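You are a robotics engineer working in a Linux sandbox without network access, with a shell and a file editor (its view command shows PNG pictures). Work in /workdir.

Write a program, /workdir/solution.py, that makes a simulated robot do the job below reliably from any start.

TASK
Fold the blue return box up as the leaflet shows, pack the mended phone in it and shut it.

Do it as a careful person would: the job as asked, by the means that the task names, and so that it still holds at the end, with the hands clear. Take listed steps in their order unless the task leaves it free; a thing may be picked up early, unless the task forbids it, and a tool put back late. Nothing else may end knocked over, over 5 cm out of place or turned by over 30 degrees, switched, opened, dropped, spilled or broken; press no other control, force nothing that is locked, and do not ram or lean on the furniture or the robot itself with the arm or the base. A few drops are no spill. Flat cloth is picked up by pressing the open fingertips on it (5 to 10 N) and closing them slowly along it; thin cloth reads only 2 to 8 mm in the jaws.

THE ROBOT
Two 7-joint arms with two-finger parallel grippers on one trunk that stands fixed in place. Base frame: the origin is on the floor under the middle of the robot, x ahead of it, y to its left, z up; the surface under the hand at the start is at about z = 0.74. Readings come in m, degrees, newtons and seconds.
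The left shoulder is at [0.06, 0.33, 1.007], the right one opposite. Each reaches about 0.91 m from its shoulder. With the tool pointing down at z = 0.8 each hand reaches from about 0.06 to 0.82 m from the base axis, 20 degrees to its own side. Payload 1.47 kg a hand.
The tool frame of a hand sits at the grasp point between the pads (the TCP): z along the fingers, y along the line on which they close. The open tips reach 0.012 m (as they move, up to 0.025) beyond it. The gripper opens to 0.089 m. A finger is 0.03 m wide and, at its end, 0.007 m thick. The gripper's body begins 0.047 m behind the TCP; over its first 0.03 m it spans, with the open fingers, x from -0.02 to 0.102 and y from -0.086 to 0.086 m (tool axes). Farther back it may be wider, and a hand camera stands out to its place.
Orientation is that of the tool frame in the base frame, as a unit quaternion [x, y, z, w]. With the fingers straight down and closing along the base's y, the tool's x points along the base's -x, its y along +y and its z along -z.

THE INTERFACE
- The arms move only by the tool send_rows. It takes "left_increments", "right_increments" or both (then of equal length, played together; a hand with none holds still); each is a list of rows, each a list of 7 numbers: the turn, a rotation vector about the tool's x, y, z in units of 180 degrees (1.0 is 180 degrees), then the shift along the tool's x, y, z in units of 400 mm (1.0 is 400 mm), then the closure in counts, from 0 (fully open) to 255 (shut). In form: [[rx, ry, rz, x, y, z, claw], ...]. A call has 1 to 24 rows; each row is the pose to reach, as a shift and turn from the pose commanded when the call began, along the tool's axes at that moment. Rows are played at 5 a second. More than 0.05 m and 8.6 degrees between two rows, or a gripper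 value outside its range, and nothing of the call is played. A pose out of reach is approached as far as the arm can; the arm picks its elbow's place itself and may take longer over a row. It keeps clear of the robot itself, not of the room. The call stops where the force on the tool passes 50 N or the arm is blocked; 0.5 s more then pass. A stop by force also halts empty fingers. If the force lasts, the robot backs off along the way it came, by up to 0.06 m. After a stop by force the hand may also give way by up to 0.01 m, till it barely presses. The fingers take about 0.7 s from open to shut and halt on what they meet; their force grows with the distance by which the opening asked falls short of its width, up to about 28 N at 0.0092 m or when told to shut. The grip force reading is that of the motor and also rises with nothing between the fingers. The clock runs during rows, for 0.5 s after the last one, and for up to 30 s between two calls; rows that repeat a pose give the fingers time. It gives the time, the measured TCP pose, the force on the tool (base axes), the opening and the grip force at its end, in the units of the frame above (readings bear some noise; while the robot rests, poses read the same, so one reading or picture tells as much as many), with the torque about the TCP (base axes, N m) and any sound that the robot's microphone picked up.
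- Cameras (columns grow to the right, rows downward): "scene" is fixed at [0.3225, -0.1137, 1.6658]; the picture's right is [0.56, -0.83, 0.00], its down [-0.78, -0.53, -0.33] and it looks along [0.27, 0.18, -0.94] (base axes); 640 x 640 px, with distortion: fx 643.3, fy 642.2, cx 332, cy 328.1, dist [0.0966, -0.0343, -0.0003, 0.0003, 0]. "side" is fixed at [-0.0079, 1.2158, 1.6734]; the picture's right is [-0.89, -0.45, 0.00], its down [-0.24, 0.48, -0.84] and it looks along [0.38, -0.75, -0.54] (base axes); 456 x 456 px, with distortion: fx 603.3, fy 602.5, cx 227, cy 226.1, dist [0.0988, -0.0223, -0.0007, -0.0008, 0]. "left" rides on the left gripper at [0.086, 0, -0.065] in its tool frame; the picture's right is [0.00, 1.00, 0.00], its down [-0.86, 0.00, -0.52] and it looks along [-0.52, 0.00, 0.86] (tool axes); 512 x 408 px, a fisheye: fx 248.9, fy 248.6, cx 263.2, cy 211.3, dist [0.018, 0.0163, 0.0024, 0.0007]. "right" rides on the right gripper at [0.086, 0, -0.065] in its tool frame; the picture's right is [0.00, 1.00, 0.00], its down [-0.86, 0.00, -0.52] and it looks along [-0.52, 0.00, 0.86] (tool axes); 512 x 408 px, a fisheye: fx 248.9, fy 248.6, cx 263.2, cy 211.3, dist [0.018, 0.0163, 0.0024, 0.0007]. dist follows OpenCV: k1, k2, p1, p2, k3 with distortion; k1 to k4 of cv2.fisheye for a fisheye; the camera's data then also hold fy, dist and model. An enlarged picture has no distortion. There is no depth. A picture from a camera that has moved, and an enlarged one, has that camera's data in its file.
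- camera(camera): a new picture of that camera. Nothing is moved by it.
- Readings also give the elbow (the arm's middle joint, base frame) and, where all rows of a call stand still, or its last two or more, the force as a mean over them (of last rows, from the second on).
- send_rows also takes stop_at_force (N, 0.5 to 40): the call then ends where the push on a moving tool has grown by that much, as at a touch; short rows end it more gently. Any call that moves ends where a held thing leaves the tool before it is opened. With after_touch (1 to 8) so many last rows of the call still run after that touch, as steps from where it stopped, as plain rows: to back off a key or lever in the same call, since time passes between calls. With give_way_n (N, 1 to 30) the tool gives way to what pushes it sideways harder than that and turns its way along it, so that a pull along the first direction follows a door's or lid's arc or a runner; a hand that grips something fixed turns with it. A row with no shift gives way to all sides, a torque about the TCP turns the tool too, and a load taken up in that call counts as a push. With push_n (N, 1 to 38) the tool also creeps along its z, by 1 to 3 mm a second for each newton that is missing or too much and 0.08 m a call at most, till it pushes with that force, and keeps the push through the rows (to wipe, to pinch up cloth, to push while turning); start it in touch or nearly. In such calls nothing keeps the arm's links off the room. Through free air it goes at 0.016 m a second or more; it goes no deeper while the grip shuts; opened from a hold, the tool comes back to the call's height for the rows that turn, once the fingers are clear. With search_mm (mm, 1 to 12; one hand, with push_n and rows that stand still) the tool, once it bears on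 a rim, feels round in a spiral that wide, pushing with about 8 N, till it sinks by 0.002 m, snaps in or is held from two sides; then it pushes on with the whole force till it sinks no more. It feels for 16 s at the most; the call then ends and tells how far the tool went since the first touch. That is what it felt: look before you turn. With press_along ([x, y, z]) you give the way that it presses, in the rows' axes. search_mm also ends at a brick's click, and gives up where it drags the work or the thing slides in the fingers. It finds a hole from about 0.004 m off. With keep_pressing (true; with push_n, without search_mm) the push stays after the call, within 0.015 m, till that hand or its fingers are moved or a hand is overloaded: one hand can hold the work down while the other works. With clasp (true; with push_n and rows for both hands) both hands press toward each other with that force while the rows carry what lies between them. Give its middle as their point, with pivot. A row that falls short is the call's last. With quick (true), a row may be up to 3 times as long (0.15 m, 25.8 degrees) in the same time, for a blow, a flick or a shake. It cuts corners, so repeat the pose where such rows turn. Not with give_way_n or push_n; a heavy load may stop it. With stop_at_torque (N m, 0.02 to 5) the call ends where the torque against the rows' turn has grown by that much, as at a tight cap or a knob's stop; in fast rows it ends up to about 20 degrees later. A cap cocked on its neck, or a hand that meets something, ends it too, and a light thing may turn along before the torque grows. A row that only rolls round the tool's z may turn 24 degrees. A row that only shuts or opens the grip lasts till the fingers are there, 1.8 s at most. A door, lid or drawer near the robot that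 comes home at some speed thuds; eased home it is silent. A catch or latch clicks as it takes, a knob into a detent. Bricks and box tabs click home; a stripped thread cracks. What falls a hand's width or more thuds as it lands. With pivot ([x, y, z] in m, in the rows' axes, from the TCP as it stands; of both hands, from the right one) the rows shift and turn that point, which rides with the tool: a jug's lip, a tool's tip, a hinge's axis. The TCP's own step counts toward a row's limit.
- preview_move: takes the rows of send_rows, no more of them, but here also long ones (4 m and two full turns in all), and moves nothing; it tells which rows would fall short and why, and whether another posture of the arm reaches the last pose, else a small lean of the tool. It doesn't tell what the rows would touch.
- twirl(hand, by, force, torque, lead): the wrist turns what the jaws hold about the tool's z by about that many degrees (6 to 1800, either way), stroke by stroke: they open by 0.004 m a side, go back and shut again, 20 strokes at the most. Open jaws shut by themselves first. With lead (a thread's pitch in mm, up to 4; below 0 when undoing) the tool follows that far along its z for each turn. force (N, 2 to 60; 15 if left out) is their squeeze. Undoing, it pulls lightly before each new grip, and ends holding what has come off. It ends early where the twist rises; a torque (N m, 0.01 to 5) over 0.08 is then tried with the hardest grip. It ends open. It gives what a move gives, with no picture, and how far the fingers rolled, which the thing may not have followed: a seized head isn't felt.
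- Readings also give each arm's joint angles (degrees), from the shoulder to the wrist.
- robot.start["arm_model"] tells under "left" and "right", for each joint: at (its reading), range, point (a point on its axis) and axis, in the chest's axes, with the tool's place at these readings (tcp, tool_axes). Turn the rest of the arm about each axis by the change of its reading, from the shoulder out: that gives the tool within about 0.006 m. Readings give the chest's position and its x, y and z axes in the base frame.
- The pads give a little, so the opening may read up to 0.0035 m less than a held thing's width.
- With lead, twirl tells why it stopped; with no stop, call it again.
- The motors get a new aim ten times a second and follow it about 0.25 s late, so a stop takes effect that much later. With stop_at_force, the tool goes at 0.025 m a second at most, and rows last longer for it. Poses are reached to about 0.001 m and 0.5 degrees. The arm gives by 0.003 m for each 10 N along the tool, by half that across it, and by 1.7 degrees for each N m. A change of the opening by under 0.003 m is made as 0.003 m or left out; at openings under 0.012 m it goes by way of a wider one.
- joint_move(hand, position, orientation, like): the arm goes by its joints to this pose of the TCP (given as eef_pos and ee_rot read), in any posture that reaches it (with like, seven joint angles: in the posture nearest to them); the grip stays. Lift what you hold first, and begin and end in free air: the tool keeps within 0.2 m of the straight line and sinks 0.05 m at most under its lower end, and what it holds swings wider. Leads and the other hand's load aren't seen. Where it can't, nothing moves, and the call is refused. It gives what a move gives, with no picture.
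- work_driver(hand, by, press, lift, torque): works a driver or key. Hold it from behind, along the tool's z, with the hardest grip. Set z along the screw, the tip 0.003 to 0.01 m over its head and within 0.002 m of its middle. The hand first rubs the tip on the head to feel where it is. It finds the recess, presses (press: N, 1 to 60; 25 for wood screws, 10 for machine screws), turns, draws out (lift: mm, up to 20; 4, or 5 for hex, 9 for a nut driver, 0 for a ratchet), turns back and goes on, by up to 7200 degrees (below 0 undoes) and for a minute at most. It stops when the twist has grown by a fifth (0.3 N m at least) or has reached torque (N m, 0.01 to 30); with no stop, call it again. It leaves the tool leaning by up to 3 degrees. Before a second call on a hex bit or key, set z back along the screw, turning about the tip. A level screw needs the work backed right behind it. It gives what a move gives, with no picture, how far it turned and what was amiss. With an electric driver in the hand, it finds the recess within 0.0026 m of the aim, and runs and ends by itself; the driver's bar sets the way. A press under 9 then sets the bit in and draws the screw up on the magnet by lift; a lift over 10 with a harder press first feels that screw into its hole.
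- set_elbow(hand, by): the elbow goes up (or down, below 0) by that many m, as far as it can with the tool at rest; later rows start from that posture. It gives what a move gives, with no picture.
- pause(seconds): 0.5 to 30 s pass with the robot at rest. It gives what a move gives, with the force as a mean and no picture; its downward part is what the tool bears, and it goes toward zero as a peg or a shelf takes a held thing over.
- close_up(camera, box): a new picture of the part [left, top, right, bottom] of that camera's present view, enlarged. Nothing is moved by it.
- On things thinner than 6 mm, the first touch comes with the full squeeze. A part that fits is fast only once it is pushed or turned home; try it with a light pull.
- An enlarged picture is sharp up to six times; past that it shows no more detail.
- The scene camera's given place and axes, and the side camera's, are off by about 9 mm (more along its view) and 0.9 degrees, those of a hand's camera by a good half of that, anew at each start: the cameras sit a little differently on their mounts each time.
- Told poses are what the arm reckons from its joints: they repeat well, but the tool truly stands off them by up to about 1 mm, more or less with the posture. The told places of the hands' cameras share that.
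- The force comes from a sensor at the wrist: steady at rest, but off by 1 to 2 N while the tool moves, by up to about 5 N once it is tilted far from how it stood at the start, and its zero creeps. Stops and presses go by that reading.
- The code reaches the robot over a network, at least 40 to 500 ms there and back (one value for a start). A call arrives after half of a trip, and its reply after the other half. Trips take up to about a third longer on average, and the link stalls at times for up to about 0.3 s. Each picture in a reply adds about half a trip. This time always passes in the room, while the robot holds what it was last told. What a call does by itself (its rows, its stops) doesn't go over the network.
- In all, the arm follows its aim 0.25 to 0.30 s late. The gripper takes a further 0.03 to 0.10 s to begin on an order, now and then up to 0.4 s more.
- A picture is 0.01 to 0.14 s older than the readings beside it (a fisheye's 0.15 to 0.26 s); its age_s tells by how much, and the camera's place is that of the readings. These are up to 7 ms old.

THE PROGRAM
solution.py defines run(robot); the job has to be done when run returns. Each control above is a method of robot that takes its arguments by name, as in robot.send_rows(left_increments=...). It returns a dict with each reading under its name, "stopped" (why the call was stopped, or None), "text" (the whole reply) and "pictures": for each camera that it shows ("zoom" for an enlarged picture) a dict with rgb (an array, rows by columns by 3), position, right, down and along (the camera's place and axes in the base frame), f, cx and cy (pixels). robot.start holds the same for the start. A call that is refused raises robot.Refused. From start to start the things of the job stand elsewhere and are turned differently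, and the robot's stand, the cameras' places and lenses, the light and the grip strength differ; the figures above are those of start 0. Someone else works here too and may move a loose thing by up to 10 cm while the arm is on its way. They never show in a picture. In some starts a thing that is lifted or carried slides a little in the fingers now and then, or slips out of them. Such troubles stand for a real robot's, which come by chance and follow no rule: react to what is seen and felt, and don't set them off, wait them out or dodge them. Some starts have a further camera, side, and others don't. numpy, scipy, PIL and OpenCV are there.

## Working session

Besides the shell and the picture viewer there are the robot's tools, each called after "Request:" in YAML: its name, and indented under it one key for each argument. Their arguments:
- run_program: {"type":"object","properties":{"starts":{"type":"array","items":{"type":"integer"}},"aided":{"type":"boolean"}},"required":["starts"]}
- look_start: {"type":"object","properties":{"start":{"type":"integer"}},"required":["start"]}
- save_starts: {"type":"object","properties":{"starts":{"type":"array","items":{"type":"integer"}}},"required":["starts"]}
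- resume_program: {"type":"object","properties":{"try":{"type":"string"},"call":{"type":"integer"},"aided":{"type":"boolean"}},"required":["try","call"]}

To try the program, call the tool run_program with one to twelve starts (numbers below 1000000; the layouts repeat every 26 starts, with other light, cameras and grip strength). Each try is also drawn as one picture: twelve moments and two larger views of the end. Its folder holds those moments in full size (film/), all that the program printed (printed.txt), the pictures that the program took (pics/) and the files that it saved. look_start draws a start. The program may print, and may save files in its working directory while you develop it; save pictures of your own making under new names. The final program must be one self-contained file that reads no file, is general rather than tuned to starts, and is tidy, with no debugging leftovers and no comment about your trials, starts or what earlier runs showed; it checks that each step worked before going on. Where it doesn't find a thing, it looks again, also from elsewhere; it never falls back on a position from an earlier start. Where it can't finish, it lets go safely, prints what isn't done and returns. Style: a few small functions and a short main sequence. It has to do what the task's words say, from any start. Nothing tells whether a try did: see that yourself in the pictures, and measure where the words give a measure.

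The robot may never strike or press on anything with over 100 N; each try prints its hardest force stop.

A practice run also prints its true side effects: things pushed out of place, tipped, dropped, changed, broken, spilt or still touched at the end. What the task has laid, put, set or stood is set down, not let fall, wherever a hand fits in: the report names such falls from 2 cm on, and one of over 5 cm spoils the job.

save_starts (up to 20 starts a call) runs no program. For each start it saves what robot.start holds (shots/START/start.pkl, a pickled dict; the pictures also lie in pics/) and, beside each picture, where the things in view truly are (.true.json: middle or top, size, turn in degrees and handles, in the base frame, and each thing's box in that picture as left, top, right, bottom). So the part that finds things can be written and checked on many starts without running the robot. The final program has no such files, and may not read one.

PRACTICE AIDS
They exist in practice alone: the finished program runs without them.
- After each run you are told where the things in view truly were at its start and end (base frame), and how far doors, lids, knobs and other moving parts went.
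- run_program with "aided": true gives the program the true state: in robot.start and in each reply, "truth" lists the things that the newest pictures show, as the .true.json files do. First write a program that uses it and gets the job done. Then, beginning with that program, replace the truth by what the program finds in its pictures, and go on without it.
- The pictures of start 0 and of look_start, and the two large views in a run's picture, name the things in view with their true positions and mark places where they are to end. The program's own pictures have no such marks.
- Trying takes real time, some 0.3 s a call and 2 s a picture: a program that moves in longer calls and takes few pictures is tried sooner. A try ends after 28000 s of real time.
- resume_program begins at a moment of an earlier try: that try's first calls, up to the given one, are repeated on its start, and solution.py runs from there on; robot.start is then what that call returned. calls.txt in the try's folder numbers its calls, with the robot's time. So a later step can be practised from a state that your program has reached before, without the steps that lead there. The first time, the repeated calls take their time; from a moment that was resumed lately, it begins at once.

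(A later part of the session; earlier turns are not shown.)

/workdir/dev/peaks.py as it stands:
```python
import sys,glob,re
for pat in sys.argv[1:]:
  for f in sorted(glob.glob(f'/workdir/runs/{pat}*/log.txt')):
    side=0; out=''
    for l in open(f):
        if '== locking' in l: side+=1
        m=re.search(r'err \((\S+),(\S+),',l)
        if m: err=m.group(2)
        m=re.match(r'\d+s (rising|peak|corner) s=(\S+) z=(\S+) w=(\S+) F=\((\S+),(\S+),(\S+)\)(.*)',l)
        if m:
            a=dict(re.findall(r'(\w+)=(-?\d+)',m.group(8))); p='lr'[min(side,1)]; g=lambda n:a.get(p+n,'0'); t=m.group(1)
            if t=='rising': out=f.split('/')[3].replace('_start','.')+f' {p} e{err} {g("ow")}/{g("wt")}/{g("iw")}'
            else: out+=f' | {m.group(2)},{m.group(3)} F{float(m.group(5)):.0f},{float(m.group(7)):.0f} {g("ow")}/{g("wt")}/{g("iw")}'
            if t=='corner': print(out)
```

Request:
run_program:
  starts: [208,215,221,230,209,213,210,211]
  aided: true

```text
start 208: the program ran to its end; ended at 799 s after 486 calls; force stops 0; side effects: none; picture: runs/114_start208/film.png
truly, at the start (base frame, m): blue return box middle [0.636, 0.031, 0.741], turned 55.0 degrees; mended phone middle [0.594, -0.205, 0.748], turned 69.0 degrees; blue return box inside top [0.633, 0.033, 0.743], turned 55.0 degrees; blue return box left inner wall middle [0.536, -0.114, 0.741], turned to 0.0 degrees (shut 90.0, open 0.0); blue return box tuck flap middle [0.443, 0.165, 0.741], turned to -0.0 degrees (shut 90.0, open 0.0); blue return box left lid wing middle [0.444, 0.037, 0.741], turned to 0.0 degrees (shut 90.0, open 0.0); blue return box left wall top middle [0.551, -0.092, 0.741], turned to 0.0 degrees (shut 90.0, open 0.0); blue return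 box lid middle [0.505, 0.122, 0.741], turned to -0.0 degrees (shut 90.0, open 0.0); blue return box left outer wall middle [0.567, -0.07, 0.741], turned to 0.0 degrees (shut 90.0, open 0.0); blue return box left back ear middle [0.503, -0.022, 0.741], turned to 0.0 degrees (shut 90.0, open 0.0); blue return box left front ear middle [0.634, -0.112, 0.741], turned to -0.0 degrees (shut 90.0, open 0.0); blue return box back wall middle [0.57, 0.077, 0.741], turned to -0.0 degrees (shut 90.0, open 0.0); blue return box right lid wing middle [0.563, 0.208, 0.741], turned to 0.0 degrees (shut 90.0, open 0.0); blue return box right back ear middle [0.639, 0.174, 0.741], turned to 0.0 degrees (shut 90.0, open 0.0)
truly, at the end (base frame, m): blue return box middle [0.523, 0.003, 0.741], turned -1.0 degrees; mended phone middle [0.527, 0.005, 0.751], turned 89.0 degrees; blue return box inside top [0.523, 0.007, 0.743], turned -1.0 degrees; blue return box back wall middle [0.524, 0.059, 0.766], turned to 91.2 degrees (shut 90.0, open 0.0); blue return box front wall middle [0.521, -0.054, 0.765], turned to 89.3 degrees (shut 90.0, open 0.0); blue return box tuck flap middle [0.522, -0.051, 0.764], turned to 88.2 degrees (shut 90.0, open 0.0); blue return box left back ear middle [0.428, 0.036, 0.764], turned to 89.5 degrees (shut 90.0, open 0.0); blue return box left wall top middle [0.427, 0.005, 0.79], turned to 87.3 degrees (shut 90.0, open 0.0); blue return box left front ear middle [0.427, -0.028, 0.765], turned to 89.5 degrees (shut 90.0, open 0.0); blue return box lid middle [0.523, 0.003, 0.787], turned to 91.2 degrees (shut 90.0, open 0.0); blue return box left lid wing middle [0.435, 0.004, 0.77], turned to 88.6 degrees (shut 90.0, open 0.0); blue return box left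 inner wall middle [0.431, 0.004, 0.766], turned to 91.8 degrees (shut 90.0, open 0.0); blue return box left outer wall middle [0.424, 0.005, 0.766], turned to 89.4 degrees (shut 90.0, open 0.0); blue return box right front ear middle [0.617, -0.032, 0.765], turned to 89.5 degrees (shut 90.0, open 0.0); blue return box right back ear middle [0.618, 0.032, 0.764], turned to 89.5 degrees (shut 90.0, open 0.0); blue return box right wall top middle [0.618, 0.001, 0.79], turned to 90.1 degrees (shut 90.0, open 0.0)
truly, parts that move: blue return box left inner wall turns from 90 (shut) to 0 (open) degrees: 0 at the start, 0 to 110.5 on the way, 91.8 at the end; blue return box tuck flap turns from 90 (shut) to 0 (open) degrees: -0 at the start, -0.4 to 112.8 on the way, 88.2 at the end; blue return box left lid wing turns from 90 (shut) to 0 (open) degrees: 0 at the start, 0 to 140.9 on the way, 88.6 at the end; blue return box left wall top turns from 90 (shut) to 0 (open) degrees: 0 at the start, 0 to 98.8 on the way, 87.3 at the end; blue return box lid turns from 90 (shut) to 0 (open) degrees: -0 at the start, -65.6 to 91.2 on the way, 91.2 at the end; blue return box left outer wall turns from 90 (shut) to 0 (open) degrees: 0 at the start, 0 to 91.3 on the way, 89.4 at the end; blue return box left back ear turns from 90 (shut) to 0 (open) degrees: 0 at the start, -6.1 to 146.5 on the way, 89.5 at the end; blue return box left front ear turns from 90 (shut) to 0 (open) degrees: -0 at the start, -31.7 to 140 on the way, 89.5 at the end
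The box is folded and shut, with the phone in it.

start 215: the program ran to its end; ended at 933 s after 487 calls; force stops 0; side effects: none; picture: runs/114_start215/film.png
truly, at the start (base frame, m): blue return box middle [0.566, 0.154, 0.741], turned -55.0 degrees; mended phone middle [0.623, -0.199, 0.748], turned -36.0 degrees; blue return box inside top [0.569, 0.156, 0.743], turned -55.0 degrees; blue return box left front ear middle [0.433, 0.207, 0.741], turned to -0.0 degrees (shut 90.0, open 0.0); blue return box left wall top middle [0.48, 0.277, 0.741], turned to 0.0 degrees (shut 90.0, open 0.0); blue return box left inner wall middle [0.465, 0.299, 0.741], turned to 0.0 degrees (shut 90.0, open 0.0); blue return box left outer wall middle [0.496, 0.255, 0.741], turned to -0.0 degrees (shut 90.0, open 0.0); blue return box front wall middle [0.5, 0.108, 0.741], turned to 0.0 degrees (shut 90.0, open 0.0); blue return box right front ear middle [0.569, 0.011, 0.741], turned to -0.0 degrees (shut 90.0, open 0.0); blue return box left back ear middle [0.563, 0.297, 0.741], turned to 0.0 degrees (shut 90.0, open 0.0); blue return box back wall middle [0.632, 0.2, 0.741], turned to -0.0 degrees (shut 90.0, open 0.0); blue return box right inner wall middle [0.667, 0.009, 0.741], turned to 0.0 degrees (shut 90.0, open 0.0); blue return box left lid wing middle [0.639, 0.332, 0.741], turned to 0.0 degrees (shut 90.0, open 0.0); blue return box right wall top middle [0.651, 0.031, 0.741], turned to 0.0 degrees (shut 90.0, open 0.0); blue return box right outer wall middle [0.636, 0.053, 0.741], turned to 0.0 degrees (shut 90.0, open 0.0)
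truly, at the end (base frame, m): blue return box middle [0.526, 0.009, 0.741], turned -1.0 degrees; mended phone middle [0.532, 0.013, 0.751], turned -91.0 degrees; blue return box inside top [0.526, 0.013, 0.743], turned -1.0 degrees; blue return box back wall middle [0.527, 0.065, 0.766], turned to 91.1 degrees (shut 90.0, open 0.0); blue return box left back ear middle [0.431, 0.042, 0.764], turned to 89.5 degrees (shut 90.0, open 0.0); blue return box left wall top middle [0.43, 0.011, 0.79], turned to 86.7 degrees (shut 90.0, open 0.0); blue return box front wall middle [0.524, -0.048, 0.765], turned to 89.3 degrees (shut 90.0, open 0.0); blue return box tuck flap middle [0.525, -0.045, 0.764], turned to 88.2 degrees (shut 90.0, open 0.0); blue return box left front ear middle [0.43, -0.021, 0.765], turned to 89.5 degrees (shut 90.0, open 0.0); blue return box lid middle [0.526, 0.009, 0.787], turned to 91.3 degrees (shut 90.0, open 0.0); blue return box left lid wing middle [0.438, 0.01, 0.77], turned to 88.6 degrees (shut 90.0, open 0.0); blue return box left inner wall middle [0.434, 0.011, 0.766], turned to 92.4 degrees (shut 90.0, open 0.0); blue return box left outer wall middle [0.427, 0.011, 0.766], turned to 89.4 degrees (shut 90.0, open 0.0); blue return box right back ear middle [0.621, 0.038, 0.764], turned to 89.5 degrees (shut 90.0, open 0.0); blue return box right wall top middle [0.621, 0.007, 0.79], turned to 86.3 degrees (shut 90.0, open 0.0); blue return box right front ear middle [0.62, -0.025, 0.765], turned to 89.5 degrees (shut 90.0, open 0.0)
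truly, parts that move: blue return box left front ear turns from 90 (shut) to 0 (open) degrees: -0 at the start, -27.4 to 140.9 on the way, 89.5 at the end; blue return box left wall top turns from 90 (shut) to 0 (open) degrees: 0 at the start, 0 to 99.1 on the way, 86.7 at the end; blue return box left inner wall turns from 90 (shut) to 0 (open) degrees: 0 at the start, 0 to 109.7 on the way, 92.4 at the end; blue return box left outer wall turns from 90 (shut) to 0 (open) degrees: -0 at the start, -0.1 to 91 on the way, 89.4 at the end; blue return box front wall turns from 90 (shut) to 0 (open) degrees: 0 at the start, 0 to 145.9 on the way, 89.3 at the end; blue return box right front ear turns from 90 (shut) to 0 (open) degrees: -0 at the start, -27.4 to 142.6 on the way, 89.5 at the end; blue return box left back ear turns from 90 (shut) to 0 (open) degrees: 0 at the start, -4.2 to 148.5 on the way, 89.5 at the end; blue return box back wall turns from 90 (shut) to 0 (open) degrees: -0 at the start, -0 to 136.6 on the way, 91.1 at the end
The box is folded and shut, with the phone in it.

start 221: the program ran to its end; ended at 857 s after 484 calls; force stops 0; side effects: none; picture: runs/114_start221/film.png
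truly, at the start (base frame, m): blue return box middle [0.531, 0.088, 0.741], turned -44.0 degrees; mended phone middle [0.633, -0.233, 0.748], turned 131.0 degrees; blue return box inside top [0.534, 0.091, 0.743], turned -44.0 degrees; blue return box left back ear middle [0.5, 0.228, 0.741], turned to 0.0 degrees (shut 90.0, open 0.0); blue return box left outer wall middle [0.443, 0.173, 0.741], turned to 0.0 degrees (shut 90.0, open 0.0); blue return box left wall top middle [0.423, 0.191, 0.741], turned to 0.0 degrees (shut 90.0, open 0.0); blue return box left inner wall middle [0.403, 0.21, 0.741], turned to 0.0 degrees (shut 90.0, open 0.0); blue return box left lid wing middle [0.567, 0.276, 0.741], turned to 0.0 degrees (shut 90.0, open 0.0); blue return box back wall middle [0.587, 0.146, 0.741], turned to -0.0 degrees (shut 90.0, open 0.0); blue return box left front ear middle [0.39, 0.113, 0.741], turned to -0.0 degrees (shut 90.0, open 0.0); blue return box lid middle [0.641, 0.203, 0.741], turned to -0.0 degrees (shut 90.0, open 0.0); blue return box front wall middle [0.475, 0.03, 0.741], turned to 0.0 degrees (shut 90.0, open 0.0); blue return box right front ear middle [0.562, -0.052, 0.741], turned to -0.0 degrees (shut 90.0, open 0.0); blue return box tuck flap middle [0.694, 0.257, 0.741], turned to -0.0 degrees (shut 90.0, open 0.0); leaflet middle [0.851, -0.099, 0.873], turned -96.0 degrees; blue return box right inner wall middle [0.658, -0.035, 0.741], turned to 0.0 degrees (shut 90.0, open 0.0)
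truly, at the end (base frame, m): blue return box middle [0.503, 0.012, 0.741], turned 1.0 degrees; mended phone middle [0.51, 0.014, 0.751], turned 92.0 degrees; blue return box inside top [0.503, 0.016, 0.743], turned 1.0 degrees; blue return box back wall middle [0.503, 0.068, 0.766], turned to 91.2 degrees (shut 90.0, open 0.0); blue return box front wall middle [0.504, -0.045, 0.765], turned to 89.3 degrees (shut 90.0, open 0.0); blue return box left back ear middle [0.408, 0.042, 0.764], turned to 89.5 degrees (shut 90.0, open 0.0); blue return box tuck flap middle [0.504, -0.042, 0.764], turned to 88.2 degrees (shut 90.0, open 0.0); blue return box left wall top middle [0.408, 0.011, 0.79], turned to 88.0 degrees (shut 90.0, open 0.0); blue return box lid middle [0.503, 0.013, 0.787], turned to 91.2 degrees (shut 90.0, open 0.0); blue return box left front ear middle [0.409, -0.022, 0.765], turned to 89.5 degrees (shut 90.0, open 0.0); blue return box left lid wing middle [0.416, 0.01, 0.77], turned to 88.6 degrees (shut 90.0, open 0.0); blue return box left inner wall middle [0.412, 0.011, 0.766], turned to 91.1 degrees (shut 90.0, open 0.0); blue return box left outer wall middle [0.405, 0.011, 0.766], turned to 89.4 degrees (shut 90.0, open 0.0); blue return box right back ear middle [0.598, 0.045, 0.764], turned to 89.5 degrees (shut 90.0, open 0.0); blue return box right wall top middle [0.599, 0.013, 0.79], turned to 89.9 degrees (shut 90.0, open 0.0); blue return box right lid wing middle [0.591, 0.013, 0.77], turned to 88.6 degrees (shut 90.0, open 0.0)
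truly, parts that move: blue return box left back ear turns from 90 (shut) to 0 (open) degrees: 0 at the start, -2.4 to 147.3 on the way, 89.5 at the end; blue return box left outer wall turns from 90 (shut) to 0 (open) degrees: 0 at the start, 0 to 90.7 on the way, 89.4 at the end; blue return box left wall top turns from 90 (shut) to 0 (open) degrees: 0 at the start, 0 to 100.4 on the way, 88 at the end; blue return box left inner wall turns from 90 (shut) to 0 (open) degrees: 0 at the start, 0 to 109.3 on the way, 91.1 at the end; blue return box left lid wing turns from 90 (shut) to 0 (open) degrees: 0 at the start, 0 to 146.5 on the way, 88.6 at the end; blue return box back wall turns from 90 (shut) to 0 (open) degrees: -0 at the start, -0 to 135.6 on the way, 91.2 at the end; blue return box left front ear turns from 90 (shut) to 0 (open) degrees: -0 at the start, -45.5 to 141 on the way, 89.5 at the end; blue return box lid turns from 90 (shut) to 0 (open) degrees: -0 at the start, -65.5 to 91.2 on the way, 91.2 at the end
The box is folded and shut, with the phone in it.

start 230: the program ran to its end; ended at 878 s after 478 calls; force stops 0; side effects: none; picture: runs/114_start230/film.png
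truly, at the start (base frame, m): blue return box middle [0.564, 0.123, 0.741], turned 18.0 degrees; mended phone middle [0.773, -0.12, 0.748], turned 179.0 degrees; blue return box inside top [0.563, 0.127, 0.743], turned 18.0 degrees; blue return box left lid wing middle [0.415, 0.244, 0.741], turned to 0.0 degrees (shut 90.0, open 0.0); blue return box left back ear middle [0.426, 0.161, 0.741], turned to 0.0 degrees (shut 90.0, open 0.0); blue return box back wall middle [0.539, 0.2, 0.741], turned to -0.0 degrees (shut 90.0, open 0.0); blue return box lid middle [0.515, 0.275, 0.741], turned to -0.0 degrees (shut 90.0, open 0.0); blue return box left outer wall middle [0.448, 0.085, 0.741], turned to -0.0 degrees (shut 90.0, open 0.0); blue return box tuck flap middle [0.491, 0.346, 0.741], turned to -0.0 degrees (shut 90.0, open 0.0); blue return box left wall top middle [0.422, 0.077, 0.741], turned to -0.0 degrees (shut 90.0, open 0.0); blue return box left inner wall middle [0.397, 0.068, 0.741], turned to -0.0 degrees (shut 90.0, open 0.0); blue return box left front ear middle [0.476, 0.011, 0.741], turned to -0.0 degrees (shut 90.0, open 0.0); blue return box right lid wing middle [0.613, 0.309, 0.741], turned to 0.0 degrees (shut 90.0, open 0.0); blue return box right back ear middle [0.653, 0.236, 0.741], turned to 0.0 degrees (shut 90.0, open 0.0); blue return box front wall middle [0.59, 0.047, 0.741], turned to 0.0 degrees (shut 90.0, open 0.0); blue return box right outer wall middle [0.681, 0.162, 0.741], turned to -0.0 degrees (shut 90.0, open 0.0)
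truly, at the end (base frame, m): blue return box middle [0.505, 0.005, 0.741], turned 0.0 degrees; mended phone middle [0.51, 0.008, 0.751], turned 90.0 degrees; blue return box inside top [0.505, 0.009, 0.743], turned 0.0 degrees; blue return box back wall middle [0.505, 0.061, 0.766], turned to 91.2 degrees (shut 90.0, open 0.0); blue return box front wall middle [0.505, -0.051, 0.765], turned to 89.2 degrees (shut 90.0, open 0.0); blue return box tuck flap middle [0.505, -0.048, 0.765], turned to 89.0 degrees (shut 90.0, open 0.0); blue return box left back ear middle [0.41, 0.037, 0.764], turned to 89.5 degrees (shut 90.0, open 0.0); blue return box left wall top middle [0.41, 0.005, 0.79], turned to 85.4 degrees (shut 90.0, open 0.0); blue return box left front ear middle [0.41, -0.027, 0.765], turned to 89.5 degrees (shut 90.0, open 0.0); blue return box lid middle [0.505, 0.006, 0.788], turned to 90.5 degrees (shut 90.0, open 0.0); blue return box left lid wing middle [0.417, 0.005, 0.771], turned to 88.6 degrees (shut 90.0, open 0.0); blue return box left inner wall middle [0.413, 0.005, 0.767], turned to 93.7 degrees (shut 90.0, open 0.0); blue return box left outer wall middle [0.406, 0.005, 0.766], turned to 89.4 degrees (shut 90.0, open 0.0); blue return box right back ear middle [0.6, 0.037, 0.764], turned to 89.5 degrees (shut 90.0, open 0.0); blue return box right wall top middle [0.6, 0.006, 0.79], turned to 81.6 degrees (shut 90.0, open 0.0); blue return box right front ear middle [0.6, -0.027, 0.765], turned to 89.5 degrees (shut 90.0, open 0.0)
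truly, parts that move: blue return box left lid wing turns from 90 (shut) to 0 (open) degrees: 0 at the start, 0 to 146.3 on the way, 88.6 at the end; blue return box left back ear turns from 90 (shut) to 0 (open) degrees: 0 at the start, -3.6 to 146.2 on the way, 89.5 at the end; blue return box back wall turns from 90 (shut) to 0 (open) degrees: -0 at the start, -0.1 to 136.2 on the way, 91.2 at the end; blue return box lid turns from 90 (shut) to 0 (open) degrees: -0 at the start, -66 to 90.5 on the way, 90.5 at the end; blue return box left outer wall turns from 90 (shut) to 0 (open) degrees: -0 at the start, -0.1 to 90.9 on the way, 89.4 at the end; blue return box tuck flap turns from 90 (shut) to 0 (open) degrees: -0 at the start, -1.1 to 115 on the way, 89 at the end; blue return box left wall top turns from 90 (shut) to 0 (open) degrees: -0 at the start, -0 to 98.2 on the way, 85.4 at the end; blue return box left inner wall turns from 90 (shut) to 0 (open) degrees: -0 at the start, -0 to 109.6 on the way, 93.7 at the end
The box is folded and shut, with the phone in it.

start 209: the program ran to its end; ended at 912 s after 485 calls; force stops 0; side effects: none; picture: runs/114_start209/film.png
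truly, at the start (base frame, m): blue return box middle [0.574, 0.024, 0.741], turned -54.0 degrees; mended phone middle [0.725, -0.212, 0.748], turned -66.0 degrees; blue return box inside top [0.577, 0.026, 0.743], turned -54.0 degrees; blue return box left back ear middle [0.568, 0.167, 0.741], turned to 0.0 degrees (shut 90.0, open 0.0); blue return box left wall top middle [0.486, 0.145, 0.741], turned to 0.0 degrees (shut 90.0, open 0.0); blue return box left outer wall middle [0.502, 0.123, 0.741], turned to 0.0 degrees (shut 90.0, open 0.0); blue return box left inner wall middle [0.47, 0.167, 0.741], turned to 0.0 degrees (shut 90.0, open 0.0); blue return box left lid wing middle [0.643, 0.203, 0.741], turned to 0.0 degrees (shut 90.0, open 0.0); blue return box back wall middle [0.639, 0.072, 0.741], turned to -0.0 degrees (shut 90.0, open 0.0); blue return box left front ear middle [0.44, 0.074, 0.741], turned to -0.0 degrees (shut 90.0, open 0.0); blue return box lid middle [0.703, 0.118, 0.741], turned to -0.0 degrees (shut 90.0, open 0.0); blue return box tuck flap middle [0.764, 0.162, 0.741], turned to -0.0 degrees (shut 90.0, open 0.0); blue return box front wall middle [0.509, -0.023, 0.741], turned to 0.0 degrees (shut 90.0, open 0.0); blue return box right lid wing middle [0.766, 0.035, 0.741], turned to 0.0 degrees (shut 90.0, open 0.0); blue return box right back ear middle [0.708, -0.026, 0.741], turned to 0.0 degrees (shut 90.0, open 0.0); blue return box right outer wall middle [0.646, -0.075, 0.741], turned to 0.0 degrees (shut 90.0, open 0.0)
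truly, at the end (base frame, m): blue return box middle [0.531, 0.004, 0.741], turned 0.0 degrees; mended phone middle [0.533, 0.006, 0.751], turned -90.0 degrees; blue return box inside top [0.531, 0.008, 0.743], turned 0.0 degrees; blue return box back wall middle [0.531, 0.06, 0.766], turned to 91.2 degrees (shut 90.0, open 0.0); blue return box front wall middle [0.531, -0.053, 0.765], turned to 89.3 degrees (shut 90.0, open 0.0); blue return box left back ear middle [0.436, 0.036, 0.764], turned to 89.5 degrees (shut 90.0, open 0.0); blue return box tuck flap middle [0.531, -0.05, 0.764], turned to 88.3 degrees (shut 90.0, open 0.0); blue return box left wall top middle [0.436, 0.004, 0.79], turned to 86.3 degrees (shut 90.0, open 0.0); blue return box left front ear middle [0.436, -0.028, 0.765], turned to 89.5 degrees (shut 90.0, open 0.0); blue return box lid middle [0.531, 0.004, 0.787], turned to 91.2 degrees (shut 90.0, open 0.0); blue return box left lid wing middle [0.444, 0.004, 0.77], turned to 88.6 degrees (shut 90.0, open 0.0); blue return box left inner wall middle [0.44, 0.004, 0.766], turned to 92.8 degrees (shut 90.0, open 0.0); blue return box left outer wall middle [0.432, 0.004, 0.766], turned to 89.4 degrees (shut 90.0, open 0.0); blue return box right back ear middle [0.626, 0.034, 0.764], turned to 89.5 degrees (shut 90.0, open 0.0); blue return box right front ear middle [0.626, -0.029, 0.765], turned to 89.5 degrees (shut 90.0, open 0.0); blue return box right wall top middle [0.626, 0.003, 0.789], turned to 92.5 degrees (shut 90.0, open 0.0)
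truly, parts that move: blue return box left back ear turns from 90 (shut) to 0 (open) degrees: 0 at the start, -5 to 144.8 on the way, 89.5 at the end; blue return box left wall top turns from 90 (shut) to 0 (open) degrees: 0 at the start, 0 to 100.5 on the way, 86.3 at the end; blue return box left outer wall turns from 90 (shut) to 0 (open) degrees: 0 at the start, -0.3 to 90.6 on the way, 89.4 at the end; blue return box left inner wall turns from 90 (shut) to 0 (open) degrees: 0 at the start, 0 to 109.6 on the way, 92.8 at the end; blue return box left lid wing turns from 90 (shut) to 0 (open) degrees: 0 at the start, 0 to 146.9 on the way, 88.6 at the end; blue return box back wall turns from 90 (shut) to 0 (open) degrees: -0 at the start, -0.1 to 136.9 on the way, 91.2 at the end; blue return box left front ear turns from 90 (shut) to 0 (open) degrees: -0 at the start, -46.6 to 144.5 on the way, 89.5 at the end; blue return box lid turns from 90 (shut) to 0 (open) degrees: -0 at the start, -64.1 to 91.2 on the way, 91.2 at the end
The box is folded and shut, with the phone in it.

start 213: the program ran to its end; ended at 778 s after 480 calls; force stops 0; side effects: none; picture: runs/114_start213/film.png
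truly, at the start (base frame, m): blue return box middle [0.392, -0.018, 0.741], turned -40.0 degrees; mended phone middle [0.392, -0.277, 0.748], turned -53.0 degrees; blue return box inside top [0.395, -0.015, 0.743], turned -40.0 degrees; blue return box left lid wing middle [0.417, 0.172, 0.741], turned to 0.0 degrees (shut 90.0, open 0.0); blue return box lid middle [0.495, 0.103, 0.741], turned to -0.0 degrees (shut 90.0, open 0.0); blue return box back wall middle [0.444, 0.043, 0.741], turned to -0.0 degrees (shut 90.0, open 0.0); blue return box left back ear middle [0.352, 0.119, 0.741], turned to 0.0 degrees (shut 90.0, open 0.0); blue return box tuck flap middle [0.544, 0.16, 0.741], turned to -0.0 degrees (shut 90.0, open 0.0); blue return box right lid wing middle [0.576, 0.037, 0.741], turned to 0.0 degrees (shut 90.0, open 0.0); blue return box left outer wall middle [0.299, 0.061, 0.741], turned to -0.0 degrees (shut 90.0, open 0.0); blue return box left wall top middle [0.278, 0.079, 0.741], turned to 0.0 degrees (shut 90.0, open 0.0); blue return box right back ear middle [0.534, -0.036, 0.741], turned to 0.0 degrees (shut 90.0, open 0.0); blue return box left inner wall middle [0.257, 0.096, 0.741], turned to 0.0 degrees (shut 90.0, open 0.0); blue return box right front ear middle [0.432, -0.156, 0.741], turned to -0.0 degrees (shut 90.0, open 0.0); blue return box right outer wall middle [0.485, -0.098, 0.741], turned to 0.0 degrees (shut 90.0, open 0.0); blue return box front wall middle [0.34, -0.08, 0.741], turned to 0.0 degrees (shut 90.0, open 0.0)
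truly, at the end (base frame, m): blue return box middle [0.436, 0.003, 0.741], turned -1.0 degrees; mended phone middle [0.44, 0.004, 0.751], turned -91.0 degrees; blue return box inside top [0.436, 0.007, 0.743], turned -1.0 degrees; blue return box back wall middle [0.437, 0.059, 0.766], turned to 91.1 degrees (shut 90.0, open 0.0); blue return box front wall middle [0.435, -0.054, 0.765], turned to 89.3 degrees (shut 90.0, open 0.0); blue return box tuck flap middle [0.435, -0.051, 0.764], turned to 88.2 degrees (shut 90.0, open 0.0); blue return box lid middle [0.436, 0.003, 0.787], turned to 91.3 degrees (shut 90.0, open 0.0); blue return box right back ear middle [0.531, 0.033, 0.764], turned to 89.5 degrees (shut 90.0, open 0.0); blue return box right front ear middle [0.53, -0.031, 0.765], turned to 89.5 degrees (shut 90.0, open 0.0); blue return box right wall top middle [0.531, 0.001, 0.789], turned to 92.9 degrees (shut 90.0, open 0.0); blue return box left back ear middle [0.341, 0.036, 0.764], turned to 89.5 degrees (shut 90.0, open 0.0); blue return box left wall top middle [0.341, 0.004, 0.79], turned to 82.1 degrees (shut 90.0, open 0.0); blue return box left front ear middle [0.34, -0.028, 0.765], turned to 89.5 degrees (shut 90.0, open 0.0); blue return box right lid wing middle [0.523, 0.001, 0.77], turned to 88.6 degrees (shut 90.0, open 0.0); blue return box right inner wall middle [0.527, 0.001, 0.766], turned to 86.3 degrees (shut 90.0, open 0.0); blue return box right outer wall middle [0.534, 0.001, 0.766], turned to 89.4 degrees (shut 90.0, open 0.0)
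truly, parts that move: blue return box left lid wing turns from 90 (shut) to 0 (open) degrees: 0 at the start, -0.1 to 147.7 on the way, 88.7 at the end; blue return box lid turns from 90 (shut) to 0 (open) degrees: -0 at the start, -65.3 to 91.3 on the way, 91.3 at the end; blue return box back wall turns from 90 (shut) to 0 (open) degrees: -0 at the start, -0.1 to 137.4 on the way, 91.1 at the end; blue return box left back ear turns from 90 (shut) to 0 (open) degrees: 0 at the start, -6 to 146.4 on the way, 89.5 at the end; blue return box tuck flap turns from 90 (shut) to 0 (open) degrees: -0 at the start, -0.5 to 113.6 on the way, 88.2 at the end; blue return box right lid wing turns from 90 (shut) to 0 (open) degrees: 0 at the start, 0 to 146.4 on the way, 88.6 at the end; blue return box left outer wall turns from 90 (shut) to 0 (open) degrees: -0 at the start, -0 to 90.6 on the way, 89.5 at the end; blue return box left wall top turns from 90 (shut) to 0 (open) degrees: 0 at the start, -0.1 to 98.1 on the way, 82.1 at the end
The box is folded and shut, with the phone in it.

start 210: the program ran to its end; ended at 872 s after 557 calls; force stops 0; side effects: none; picture: runs/114_start210/film.png
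truly, at the start (base frame, m): blue return box middle [0.541, 0.148, 0.741], turned -156.0 degrees; mended phone middle [0.435, -0.172, 0.748], turned 141.0 degrees; blue return box inside top [0.543, 0.144, 0.743], turned -156.0 degrees; blue return box right front ear middle [0.4, 0.171, 0.741], turned to -0.0 degrees (shut 90.0, open 0.0); blue return box front wall middle [0.508, 0.221, 0.741], turned to 0.0 degrees (shut 90.0, open 0.0); blue return box right outer wall middle [0.43, 0.097, 0.741], turned to 0.0 degrees (shut 90.0, open 0.0); blue return box right wall top middle [0.405, 0.086, 0.741], turned to 0.0 degrees (shut 90.0, open 0.0); blue return box right inner wall middle [0.38, 0.075, 0.741], turned to 0.0 degrees (shut 90.0, open 0.0); blue return box right back ear middle [0.465, 0.026, 0.741], turned to 0.0 degrees (shut 90.0, open 0.0); blue return box back wall middle [0.575, 0.074, 0.741], turned to -0.0 degrees (shut 90.0, open 0.0); blue return box left front ear middle [0.617, 0.269, 0.741], turned to -0.0 degrees (shut 90.0, open 0.0); blue return box left outer wall middle [0.653, 0.198, 0.741], turned to 0.0 degrees (shut 90.0, open 0.0); blue return box right lid wing middle [0.513, -0.042, 0.741], turned to 0.0 degrees (shut 90.0, open 0.0); blue return box left wall top middle [0.678, 0.21, 0.741], turned to 0.0 degrees (shut 90.0, open 0.0); blue return box lid middle [0.607, 0.003, 0.741], turned to -0.0 degrees (shut 90.0, open 0.0); blue return box left back ear middle [0.683, 0.125, 0.741], turned to 0.0 degrees (shut 90.0, open 0.0)
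truly, at the end (base frame, m): blue return box middle [0.501, 0.006, 0.741], turned 0.0 degrees; mended phone middle [0.506, 0.006, 0.751], turned 90.0 degrees; blue return box inside top [0.501, 0.01, 0.743], turned 0.0 degrees; blue return box back wall middle [0.502, 0.062, 0.766], turned to 91.3 degrees (shut 90.0, open 0.0); blue return box front wall middle [0.501, -0.051, 0.765], turned to 89.1 degrees (shut 90.0, open 0.0); blue return box tuck flap middle [0.501, -0.048, 0.766], turned to 89.3 degrees (shut 90.0, open 0.0); blue return box left back ear middle [0.406, 0.038, 0.764], turned to 89.5 degrees (shut 90.0, open 0.0); blue return box left wall top middle [0.406, 0.006, 0.79], turned to 83.1 degrees (shut 90.0, open 0.0); blue return box lid middle [0.501, 0.006, 0.788], turned to 90.2 degrees (shut 90.0, open 0.0); blue return box left front ear middle [0.406, -0.026, 0.765], turned to 89.5 degrees (shut 90.0, open 0.0); blue return box left lid wing middle [0.414, 0.005, 0.771], turned to 88.6 degrees (shut 90.0, open 0.0); blue return box left inner wall middle [0.41, 0.006, 0.767], turned to 96.0 degrees (shut 90.0, open 0.0); blue return box left outer wall middle [0.403, 0.006, 0.766], turned to 89.4 degrees (shut 90.0, open 0.0); blue return box right back ear middle [0.597, 0.037, 0.764], turned to 89.5 degrees (shut 90.0, open 0.0); blue return box right wall top middle [0.597, 0.005, 0.79], turned to 81.7 degrees (shut 90.0, open 0.0); blue return box right front ear middle [0.596, -0.027, 0.765], turned to 89.5 degrees (shut 90.0, open 0.0)
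truly, parts that move: blue return box right front ear turns from 90 (shut) to 0 (open) degrees: -0 at the start, -43.3 to 146.8 on the way, 89.5 at the end; blue return box front wall turns from 90 (shut) to 0 (open) degrees: 0 at the start, 0 to 150.2 on the way, 89.1 at the end; blue return box right outer wall turns from 90 (shut) to 0 (open) degrees: 0 at the start, 0 to 90.6 on the way, 89.5 at the end; blue return box right wall top turns from 90 (shut) to 0 (open) degrees: 0 at the start, 0 to 99.5 on the way, 81.7 at the end; blue return box right inner wall turns from 90 (shut) to 0 (open) degrees: 0 at the start, 0 to 99.2 on the way, 97.4 at the end; blue return box right back ear turns from 90 (shut) to 0 (open) degrees: 0 at the start, -7.5 to 144.5 on the way, 89.5 at the end; blue return box back wall turns from 90 (shut) to 0 (open) degrees: -0 at the start, -0.1 to 138.1 on the way, 91.3 at the end; blue return box left front ear turns from 90 (shut) to 0 (open) degrees: -0 at the start, -43.3 to 142.8 on the way, 89.5 at the end
The box is folded and shut, with the phone in it.

start 211: the program ran to its end; ended at 795 s after 485 calls; force stops 0; side effects: none; picture: runs/114_start211/film.png
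truly, at the start (base frame, m): blue return box middle [0.583, 0.0, 0.741], turned -69.0 degrees; mended phone middle [0.668, -0.271, 0.748], turned 66.0 degrees; blue return box inside top [0.587, 0.002, 0.743], turned -69.0 degrees; blue return box left front ear middle [0.466, 0.083, 0.741], turned to -0.0 degrees (shut 90.0, open 0.0); blue return box left inner wall middle [0.519, 0.165, 0.741], turned to 0.0 degrees (shut 90.0, open 0.0); blue return box left wall top middle [0.529, 0.14, 0.741], turned to 0.0 degrees (shut 90.0, open 0.0); blue return box left outer wall middle [0.539, 0.115, 0.741], turned to -0.0 degrees (shut 90.0, open 0.0); blue return box left back ear middle [0.614, 0.14, 0.741], turned to 0.0 degrees (shut 90.0, open 0.0); blue return box front wall middle [0.508, -0.029, 0.741], turned to 0.0 degrees (shut 90.0, open 0.0); blue return box back wall middle [0.658, 0.03, 0.741], turned to -0.0 degrees (shut 90.0, open 0.0); blue return box left lid wing middle [0.695, 0.156, 0.741], turned to 0.0 degrees (shut 90.0, open 0.0); blue return box right front ear middle [0.553, -0.14, 0.741], turned to -0.0 degrees (shut 90.0, open 0.0); blue return box lid middle [0.732, 0.058, 0.741], turned to -0.0 degrees (shut 90.0, open 0.0); blue return box right outer wall middle [0.628, -0.114, 0.741], turned to -0.0 degrees (shut 90.0, open 0.0); blue return box right back ear middle [0.7, -0.082, 0.741], turned to 0.0 degrees (shut 90.0, open 0.0); blue return box right wall top middle [0.638, -0.139, 0.741], turned to 0.0 degrees (shut 90.0, open 0.0)
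truly, at the end (base frame, m): blue return box middle [0.544, 0.007, 0.741], turned 1.0 degrees; mended phone middle [0.548, 0.013, 0.751], turned 91.0 degrees; blue return box inside top [0.544, 0.011, 0.743], turned 1.0 degrees; blue return box back wall middle [0.544, 0.063, 0.766], turned to 91.3 degrees (shut 90.0, open 0.0); blue return box left back ear middle [0.449, 0.037, 0.764], turned to 89.5 degrees (shut 90.0, open 0.0); blue return box left wall top middle [0.449, 0.006, 0.79], turned to 83.2 degrees (shut 90.0, open 0.0); blue return box front wall middle [0.545, -0.05, 0.765], turned to 89.2 degrees (shut 90.0, open 0.0); blue return box left front ear middle [0.45, -0.026, 0.765], turned to 89.5 degrees (shut 90.0, open 0.0); blue return box tuck flap middle [0.545, -0.047, 0.765], turned to 89.0 degrees (shut 90.0, open 0.0); blue return box left lid wing middle [0.457, 0.005, 0.771], turned to 88.6 degrees (shut 90.0, open 0.0); blue return box lid middle [0.544, 0.008, 0.788], turned to 90.5 degrees (shut 90.0, open 0.0); blue return box left inner wall middle [0.453, 0.006, 0.767], turned to 95.9 degrees (shut 90.0, open 0.0); blue return box left outer wall middle [0.446, 0.006, 0.766], turned to 89.4 degrees (shut 90.0, open 0.0); blue return box right back ear middle [0.639, 0.04, 0.764], turned to 89.5 degrees (shut 90.0, open 0.0); blue return box right wall top middle [0.64, 0.009, 0.789], turned to 90.8 degrees (shut 90.0, open 0.0); blue return box right lid wing middle [0.632, 0.008, 0.771], turned to 88.6 degrees (shut 90.0, open 0.0)
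truly, parts that move: blue return box left front ear turns from 90 (shut) to 0 (open) degrees: -0 at the start, -27.9 to 144.8 on the way, 89.5 at the end; blue return box left inner wall turns from 90 (shut) to 0 (open) degrees: 0 at the start, 0 to 99.1 on the way, 95.9 at the end; blue return box left wall top turns from 90 (shut) to 0 (open) degrees: 0 at the start, 0 to 98.5 on the way, 83.2 at the end; blue return box left outer wall turns from 90 (shut) to 0 (open) degrees: -0 at the start, -0.1 to 90.9 on the way, 89.4 at the end; blue return box left back ear turns from 90 (shut) to 0 (open) degrees: 0 at the start, -3.1 to 147.7 on the way, 89.5 at the end; blue return box front wall turns from 90 (shut) to 0 (open) degrees: 0 at the start, 0 to 146.5 on the way, 89.2 at the end; blue return box back wall turns from 90 (shut) to 0 (open) degrees: -0 at the start, -0 to 136 on the way, 91.3 at the end; blue return box left lid wing turns from 90 (shut) to 0 (open) degrees: 0 at the start, 0 to 146.5 on the way, 88.6 at the end
The box is folded and shut, with the phone in it.
```

```bash
cd /workdir; python3 dev/rolls.py 114 | cut -c1-220; python3 dev/peaks.py 114 | cut -c1-200; grep -H "TROUBLE\|STOP\|([2-9])" runs/114_*/log.txt | cut -c1-170; grep -h "HEARD" runs/114_*/log.txt | sort | uniq -c
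```

```text
114.208 L cor:91/85/9 fw84 bw90 ast:87/90/14 hal:90/99/28 F3 rol:90/99/52 F2 clo:89/73/99 clos:90/70/110 w9 fre:90/79/100 ** pre:90/88/92 F14
114.208 R cor:91/99/27 fw88 bw90 ast:86/88/16 hal:90/99/28 F2 rol:90/99/47 F3 clo:89/74/97 clos:90/70/110 w9 fre:90/79/100 ** pre:90/90/90 F14
114.209 L cor:91/100/28 fw87 bw90 ast:85/88/19 hal:90/99/29 F2 rol:90/99/50 F3 clo:89/71/103 clos:90/70/110 w9 fre:90/79/100 ** pre:90/86/93 F13
114.209 R cor:91/99/27 fw88 bw90 ast:84/91/18 hal:90/99/30 F1 rol:90/99/50 F2 clo:89/71/103 clos:90/70/110 w9 fre:90/79/100 ** pre:90/94/87 F16
114.210 L cor:91/98/31 fw86 bw90 ast:83/87/23 hal:88/98/32 F2 rol:88/98/51 F4 ** clo:90/80/98 clos:90/81/99 w9 fre:90/81/98
114.210 R cor:91/99/11 fw88 bw90 ast:84/94/14 hal:90/99/30 F2 rol:90/100/49 F3 clo:90/80/99 ** clos:90/81/99 w9 fre:90/82/98
114.211 L cor:89/98/34 fw84 bw90 ast:84/79/31 hal:88/94/35 F1 rol:90/98/49 F2 clo:90/80/99 ** clos:90/82/99 w9 fre:90/82/98
114.211 R cor:90/99/30 fw88 bw89 ast:87/90/18 hal:90/99/29 F2 rol:90/99/48 F4 clo:90/70/106 clos:90/78/102 w9 fre:90/80/99 ** pre:90/91/89 F14
114.213 L cor:91/98/35 fw87 bw89 ast:83/75/36 hal:87/90/41 F2 rol:88/98/52 F2 clo:90/80/99 ** clos:90/80/100 w9 fre:90/80/99
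114.213 R cor:91/100/23 fw88 bw89 ast:82/93/14 hal:90/99/30 F2 rol:90/99/50 F2 clo:89/71/104 clos:90/71/110 w9 fre:90/80/99 ** pre:90/94/87 F20
114.215 L cor:91/87/23 fw84 bw90 ast:86/90/16 hal:90/99/28 F3 rol:90/99/50 F2 clo:89/71/104 clos:90/70/110 w10 fre:90/79/100 ** pre:90/86/93 F14
114.215 R cor:90/99/27 fw88 bw90 ast:86/88/16 hal:90/99/27 F2 rol:90/100/45 F4 clo:89/72/101 clos:90/70/110 w9 fre:90/79/100 ** pre:89/86/93 F3
114.221 L cor:91/100/27 fw87 bw89 ast:85/89/18 hal:89/98/29 F1 rol:89/99/49 F3 clo:89/72/102 clos:90/71/109 w9 fre:90/79/100 ** pre:90/88/92 F12
114.221 R cor:91/99/26 fw88 bw90 ast:85/88/16 hal:90/99/28 F2 rol:90/99/48 F1 clo:89/73/100 clos:90/71/109 w9 fre:90/80/99 ** pre:90/90/90 F13
114.230 L cor:91/91/40 fw84 bw90 ast:84/76/35 hal:89/91/38 F1 rol:90/98/48 F3 clo:89/71/103 clos:90/70/110 w9 fre:90/77/102 ** pre:90/86/94 F13
114.230 R cor:91/99/8 fw88 bw90 ast:84/94/13 hal:90/99/30 F3 rol:90/99/51 F1 clo:90/73/106 ** clos:90/81/99 w9 fre:90/81/98
114.208 l e-1.1 82/35/12 | 88.4,52.1 F8,17 91/80/8 | 86.5,50.3 F10,18 91/85/9
114.208 r e-1.8 86/29/12 | 88.4,50.9 F7,17 91/99/9 | 79.6,43.0 F0,20 91/99/27
114.209 l e1.1 85/28/14 | 88.4,51.7 F7,15 91/91/11 | 76.8,41.8 F2,21 91/100/28
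114.209 r e-0.5 83/38/11 | 87.9,51.0 F7,18 91/99/8 | 79.0,43.5 F2,20 91/99/27
114.210 l e-0.2 87/18/18 | 88.1,51.9 F8,16 91/88/14 | 77.1,42.9 F2,20 91/98/31
114.210 r e-0.1 83/36/10 | 89.6,51.6 F9,16 91/91/7 | 85.4,48.4 F7,20 91/99/11
114.211 l e0.4 88/15/29 | 88.3,52.1 F8,17 91/85/22 | 77.3,41.5 F1,17 89/98/34
114.211 r e0.0 86/24/14 | 89.5,53.0 F5,18 91/81/11 | 78.6,43.9 F-1,19 90/99/30
114.213 l e0.3 82/18/41 | 82.2,51.4 F2,21 90/84/33 | 78.2,42.8 F5,20 91/98/35
114.213 r e0.1 84/34/10 | 88.8,50.9 F7,18 91/94/7 | 79.7,43.7 F-0,17 91/100/23
114.215 l e0.1 78/43/16 | 81.0,51.7 F4,24 91/86/14 | 77.2,46.5 F3,20 91/87/23
114.215 r e-1.0 82/38/10 | 89.3,51.5 F7,17 91/92/7 | 79.1,42.9 F-0,18 90/99/27
114.221 l e0.5 86/28/14 | 86.3,51.3 F9,16 91/96/11 | 76.6,41.5 F4,20 91/100/27
114.221 r e-0.9 87/26/10 | 87.7,50.8 F6,17 91/99/8 | 79.0,42.0 F2,21 91/99/26
114.230 l e0.2 82/20/38 | 81.9,51.4 F4,22 91/84/34 | 78.2,43.8 F5,20 91/91/40
114.230 r e-1.1 83/36/11 | 90.3,52.6 F7,18 91/78/8 | 85.8,48.6 F7,20 91/99/8
runs/114_start210/log.txt:  STOP stopped in row 7 (right hand): the held thing left the too
runs/114_start210/log.txt:  STOP stopped in row 5 (left hand): the held thing left the tool
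runs/114_start210/log.txt:  STOP stopped in row 2 (left hand): the held thing left the tool
runs/114_start210/log.txt:  STOP stopped in row 5 (right hand): the held thing left the too
runs/114_start210/log.txt:766s TROUBLE the phone slipped out of the fingers [502,4,0] fw=90 bw=90 l=-37 tf=53 lfe=90 lbe=90 low=89 lwt=83 liw=96 llw=85 rfe=90 rbe=90 row=
runs/114_start210/log.txt:804s == packing the phone (2) 
runs/114_start211/log.txt:  STOP stopped in row 7 (right hand): the held thing left the too
runs/114_start213/log.txt:  STOP stopped in row 7 (right hand): the held thing left the too
runs/114_start221/log.txt:  STOP stopped in row 7 (right hand): the held thing left the too
runs/114_start230/log.txt:  STOP stopped in row 5 (left hand): the held thing left the tool
     16   HEARD 'click, click'
```

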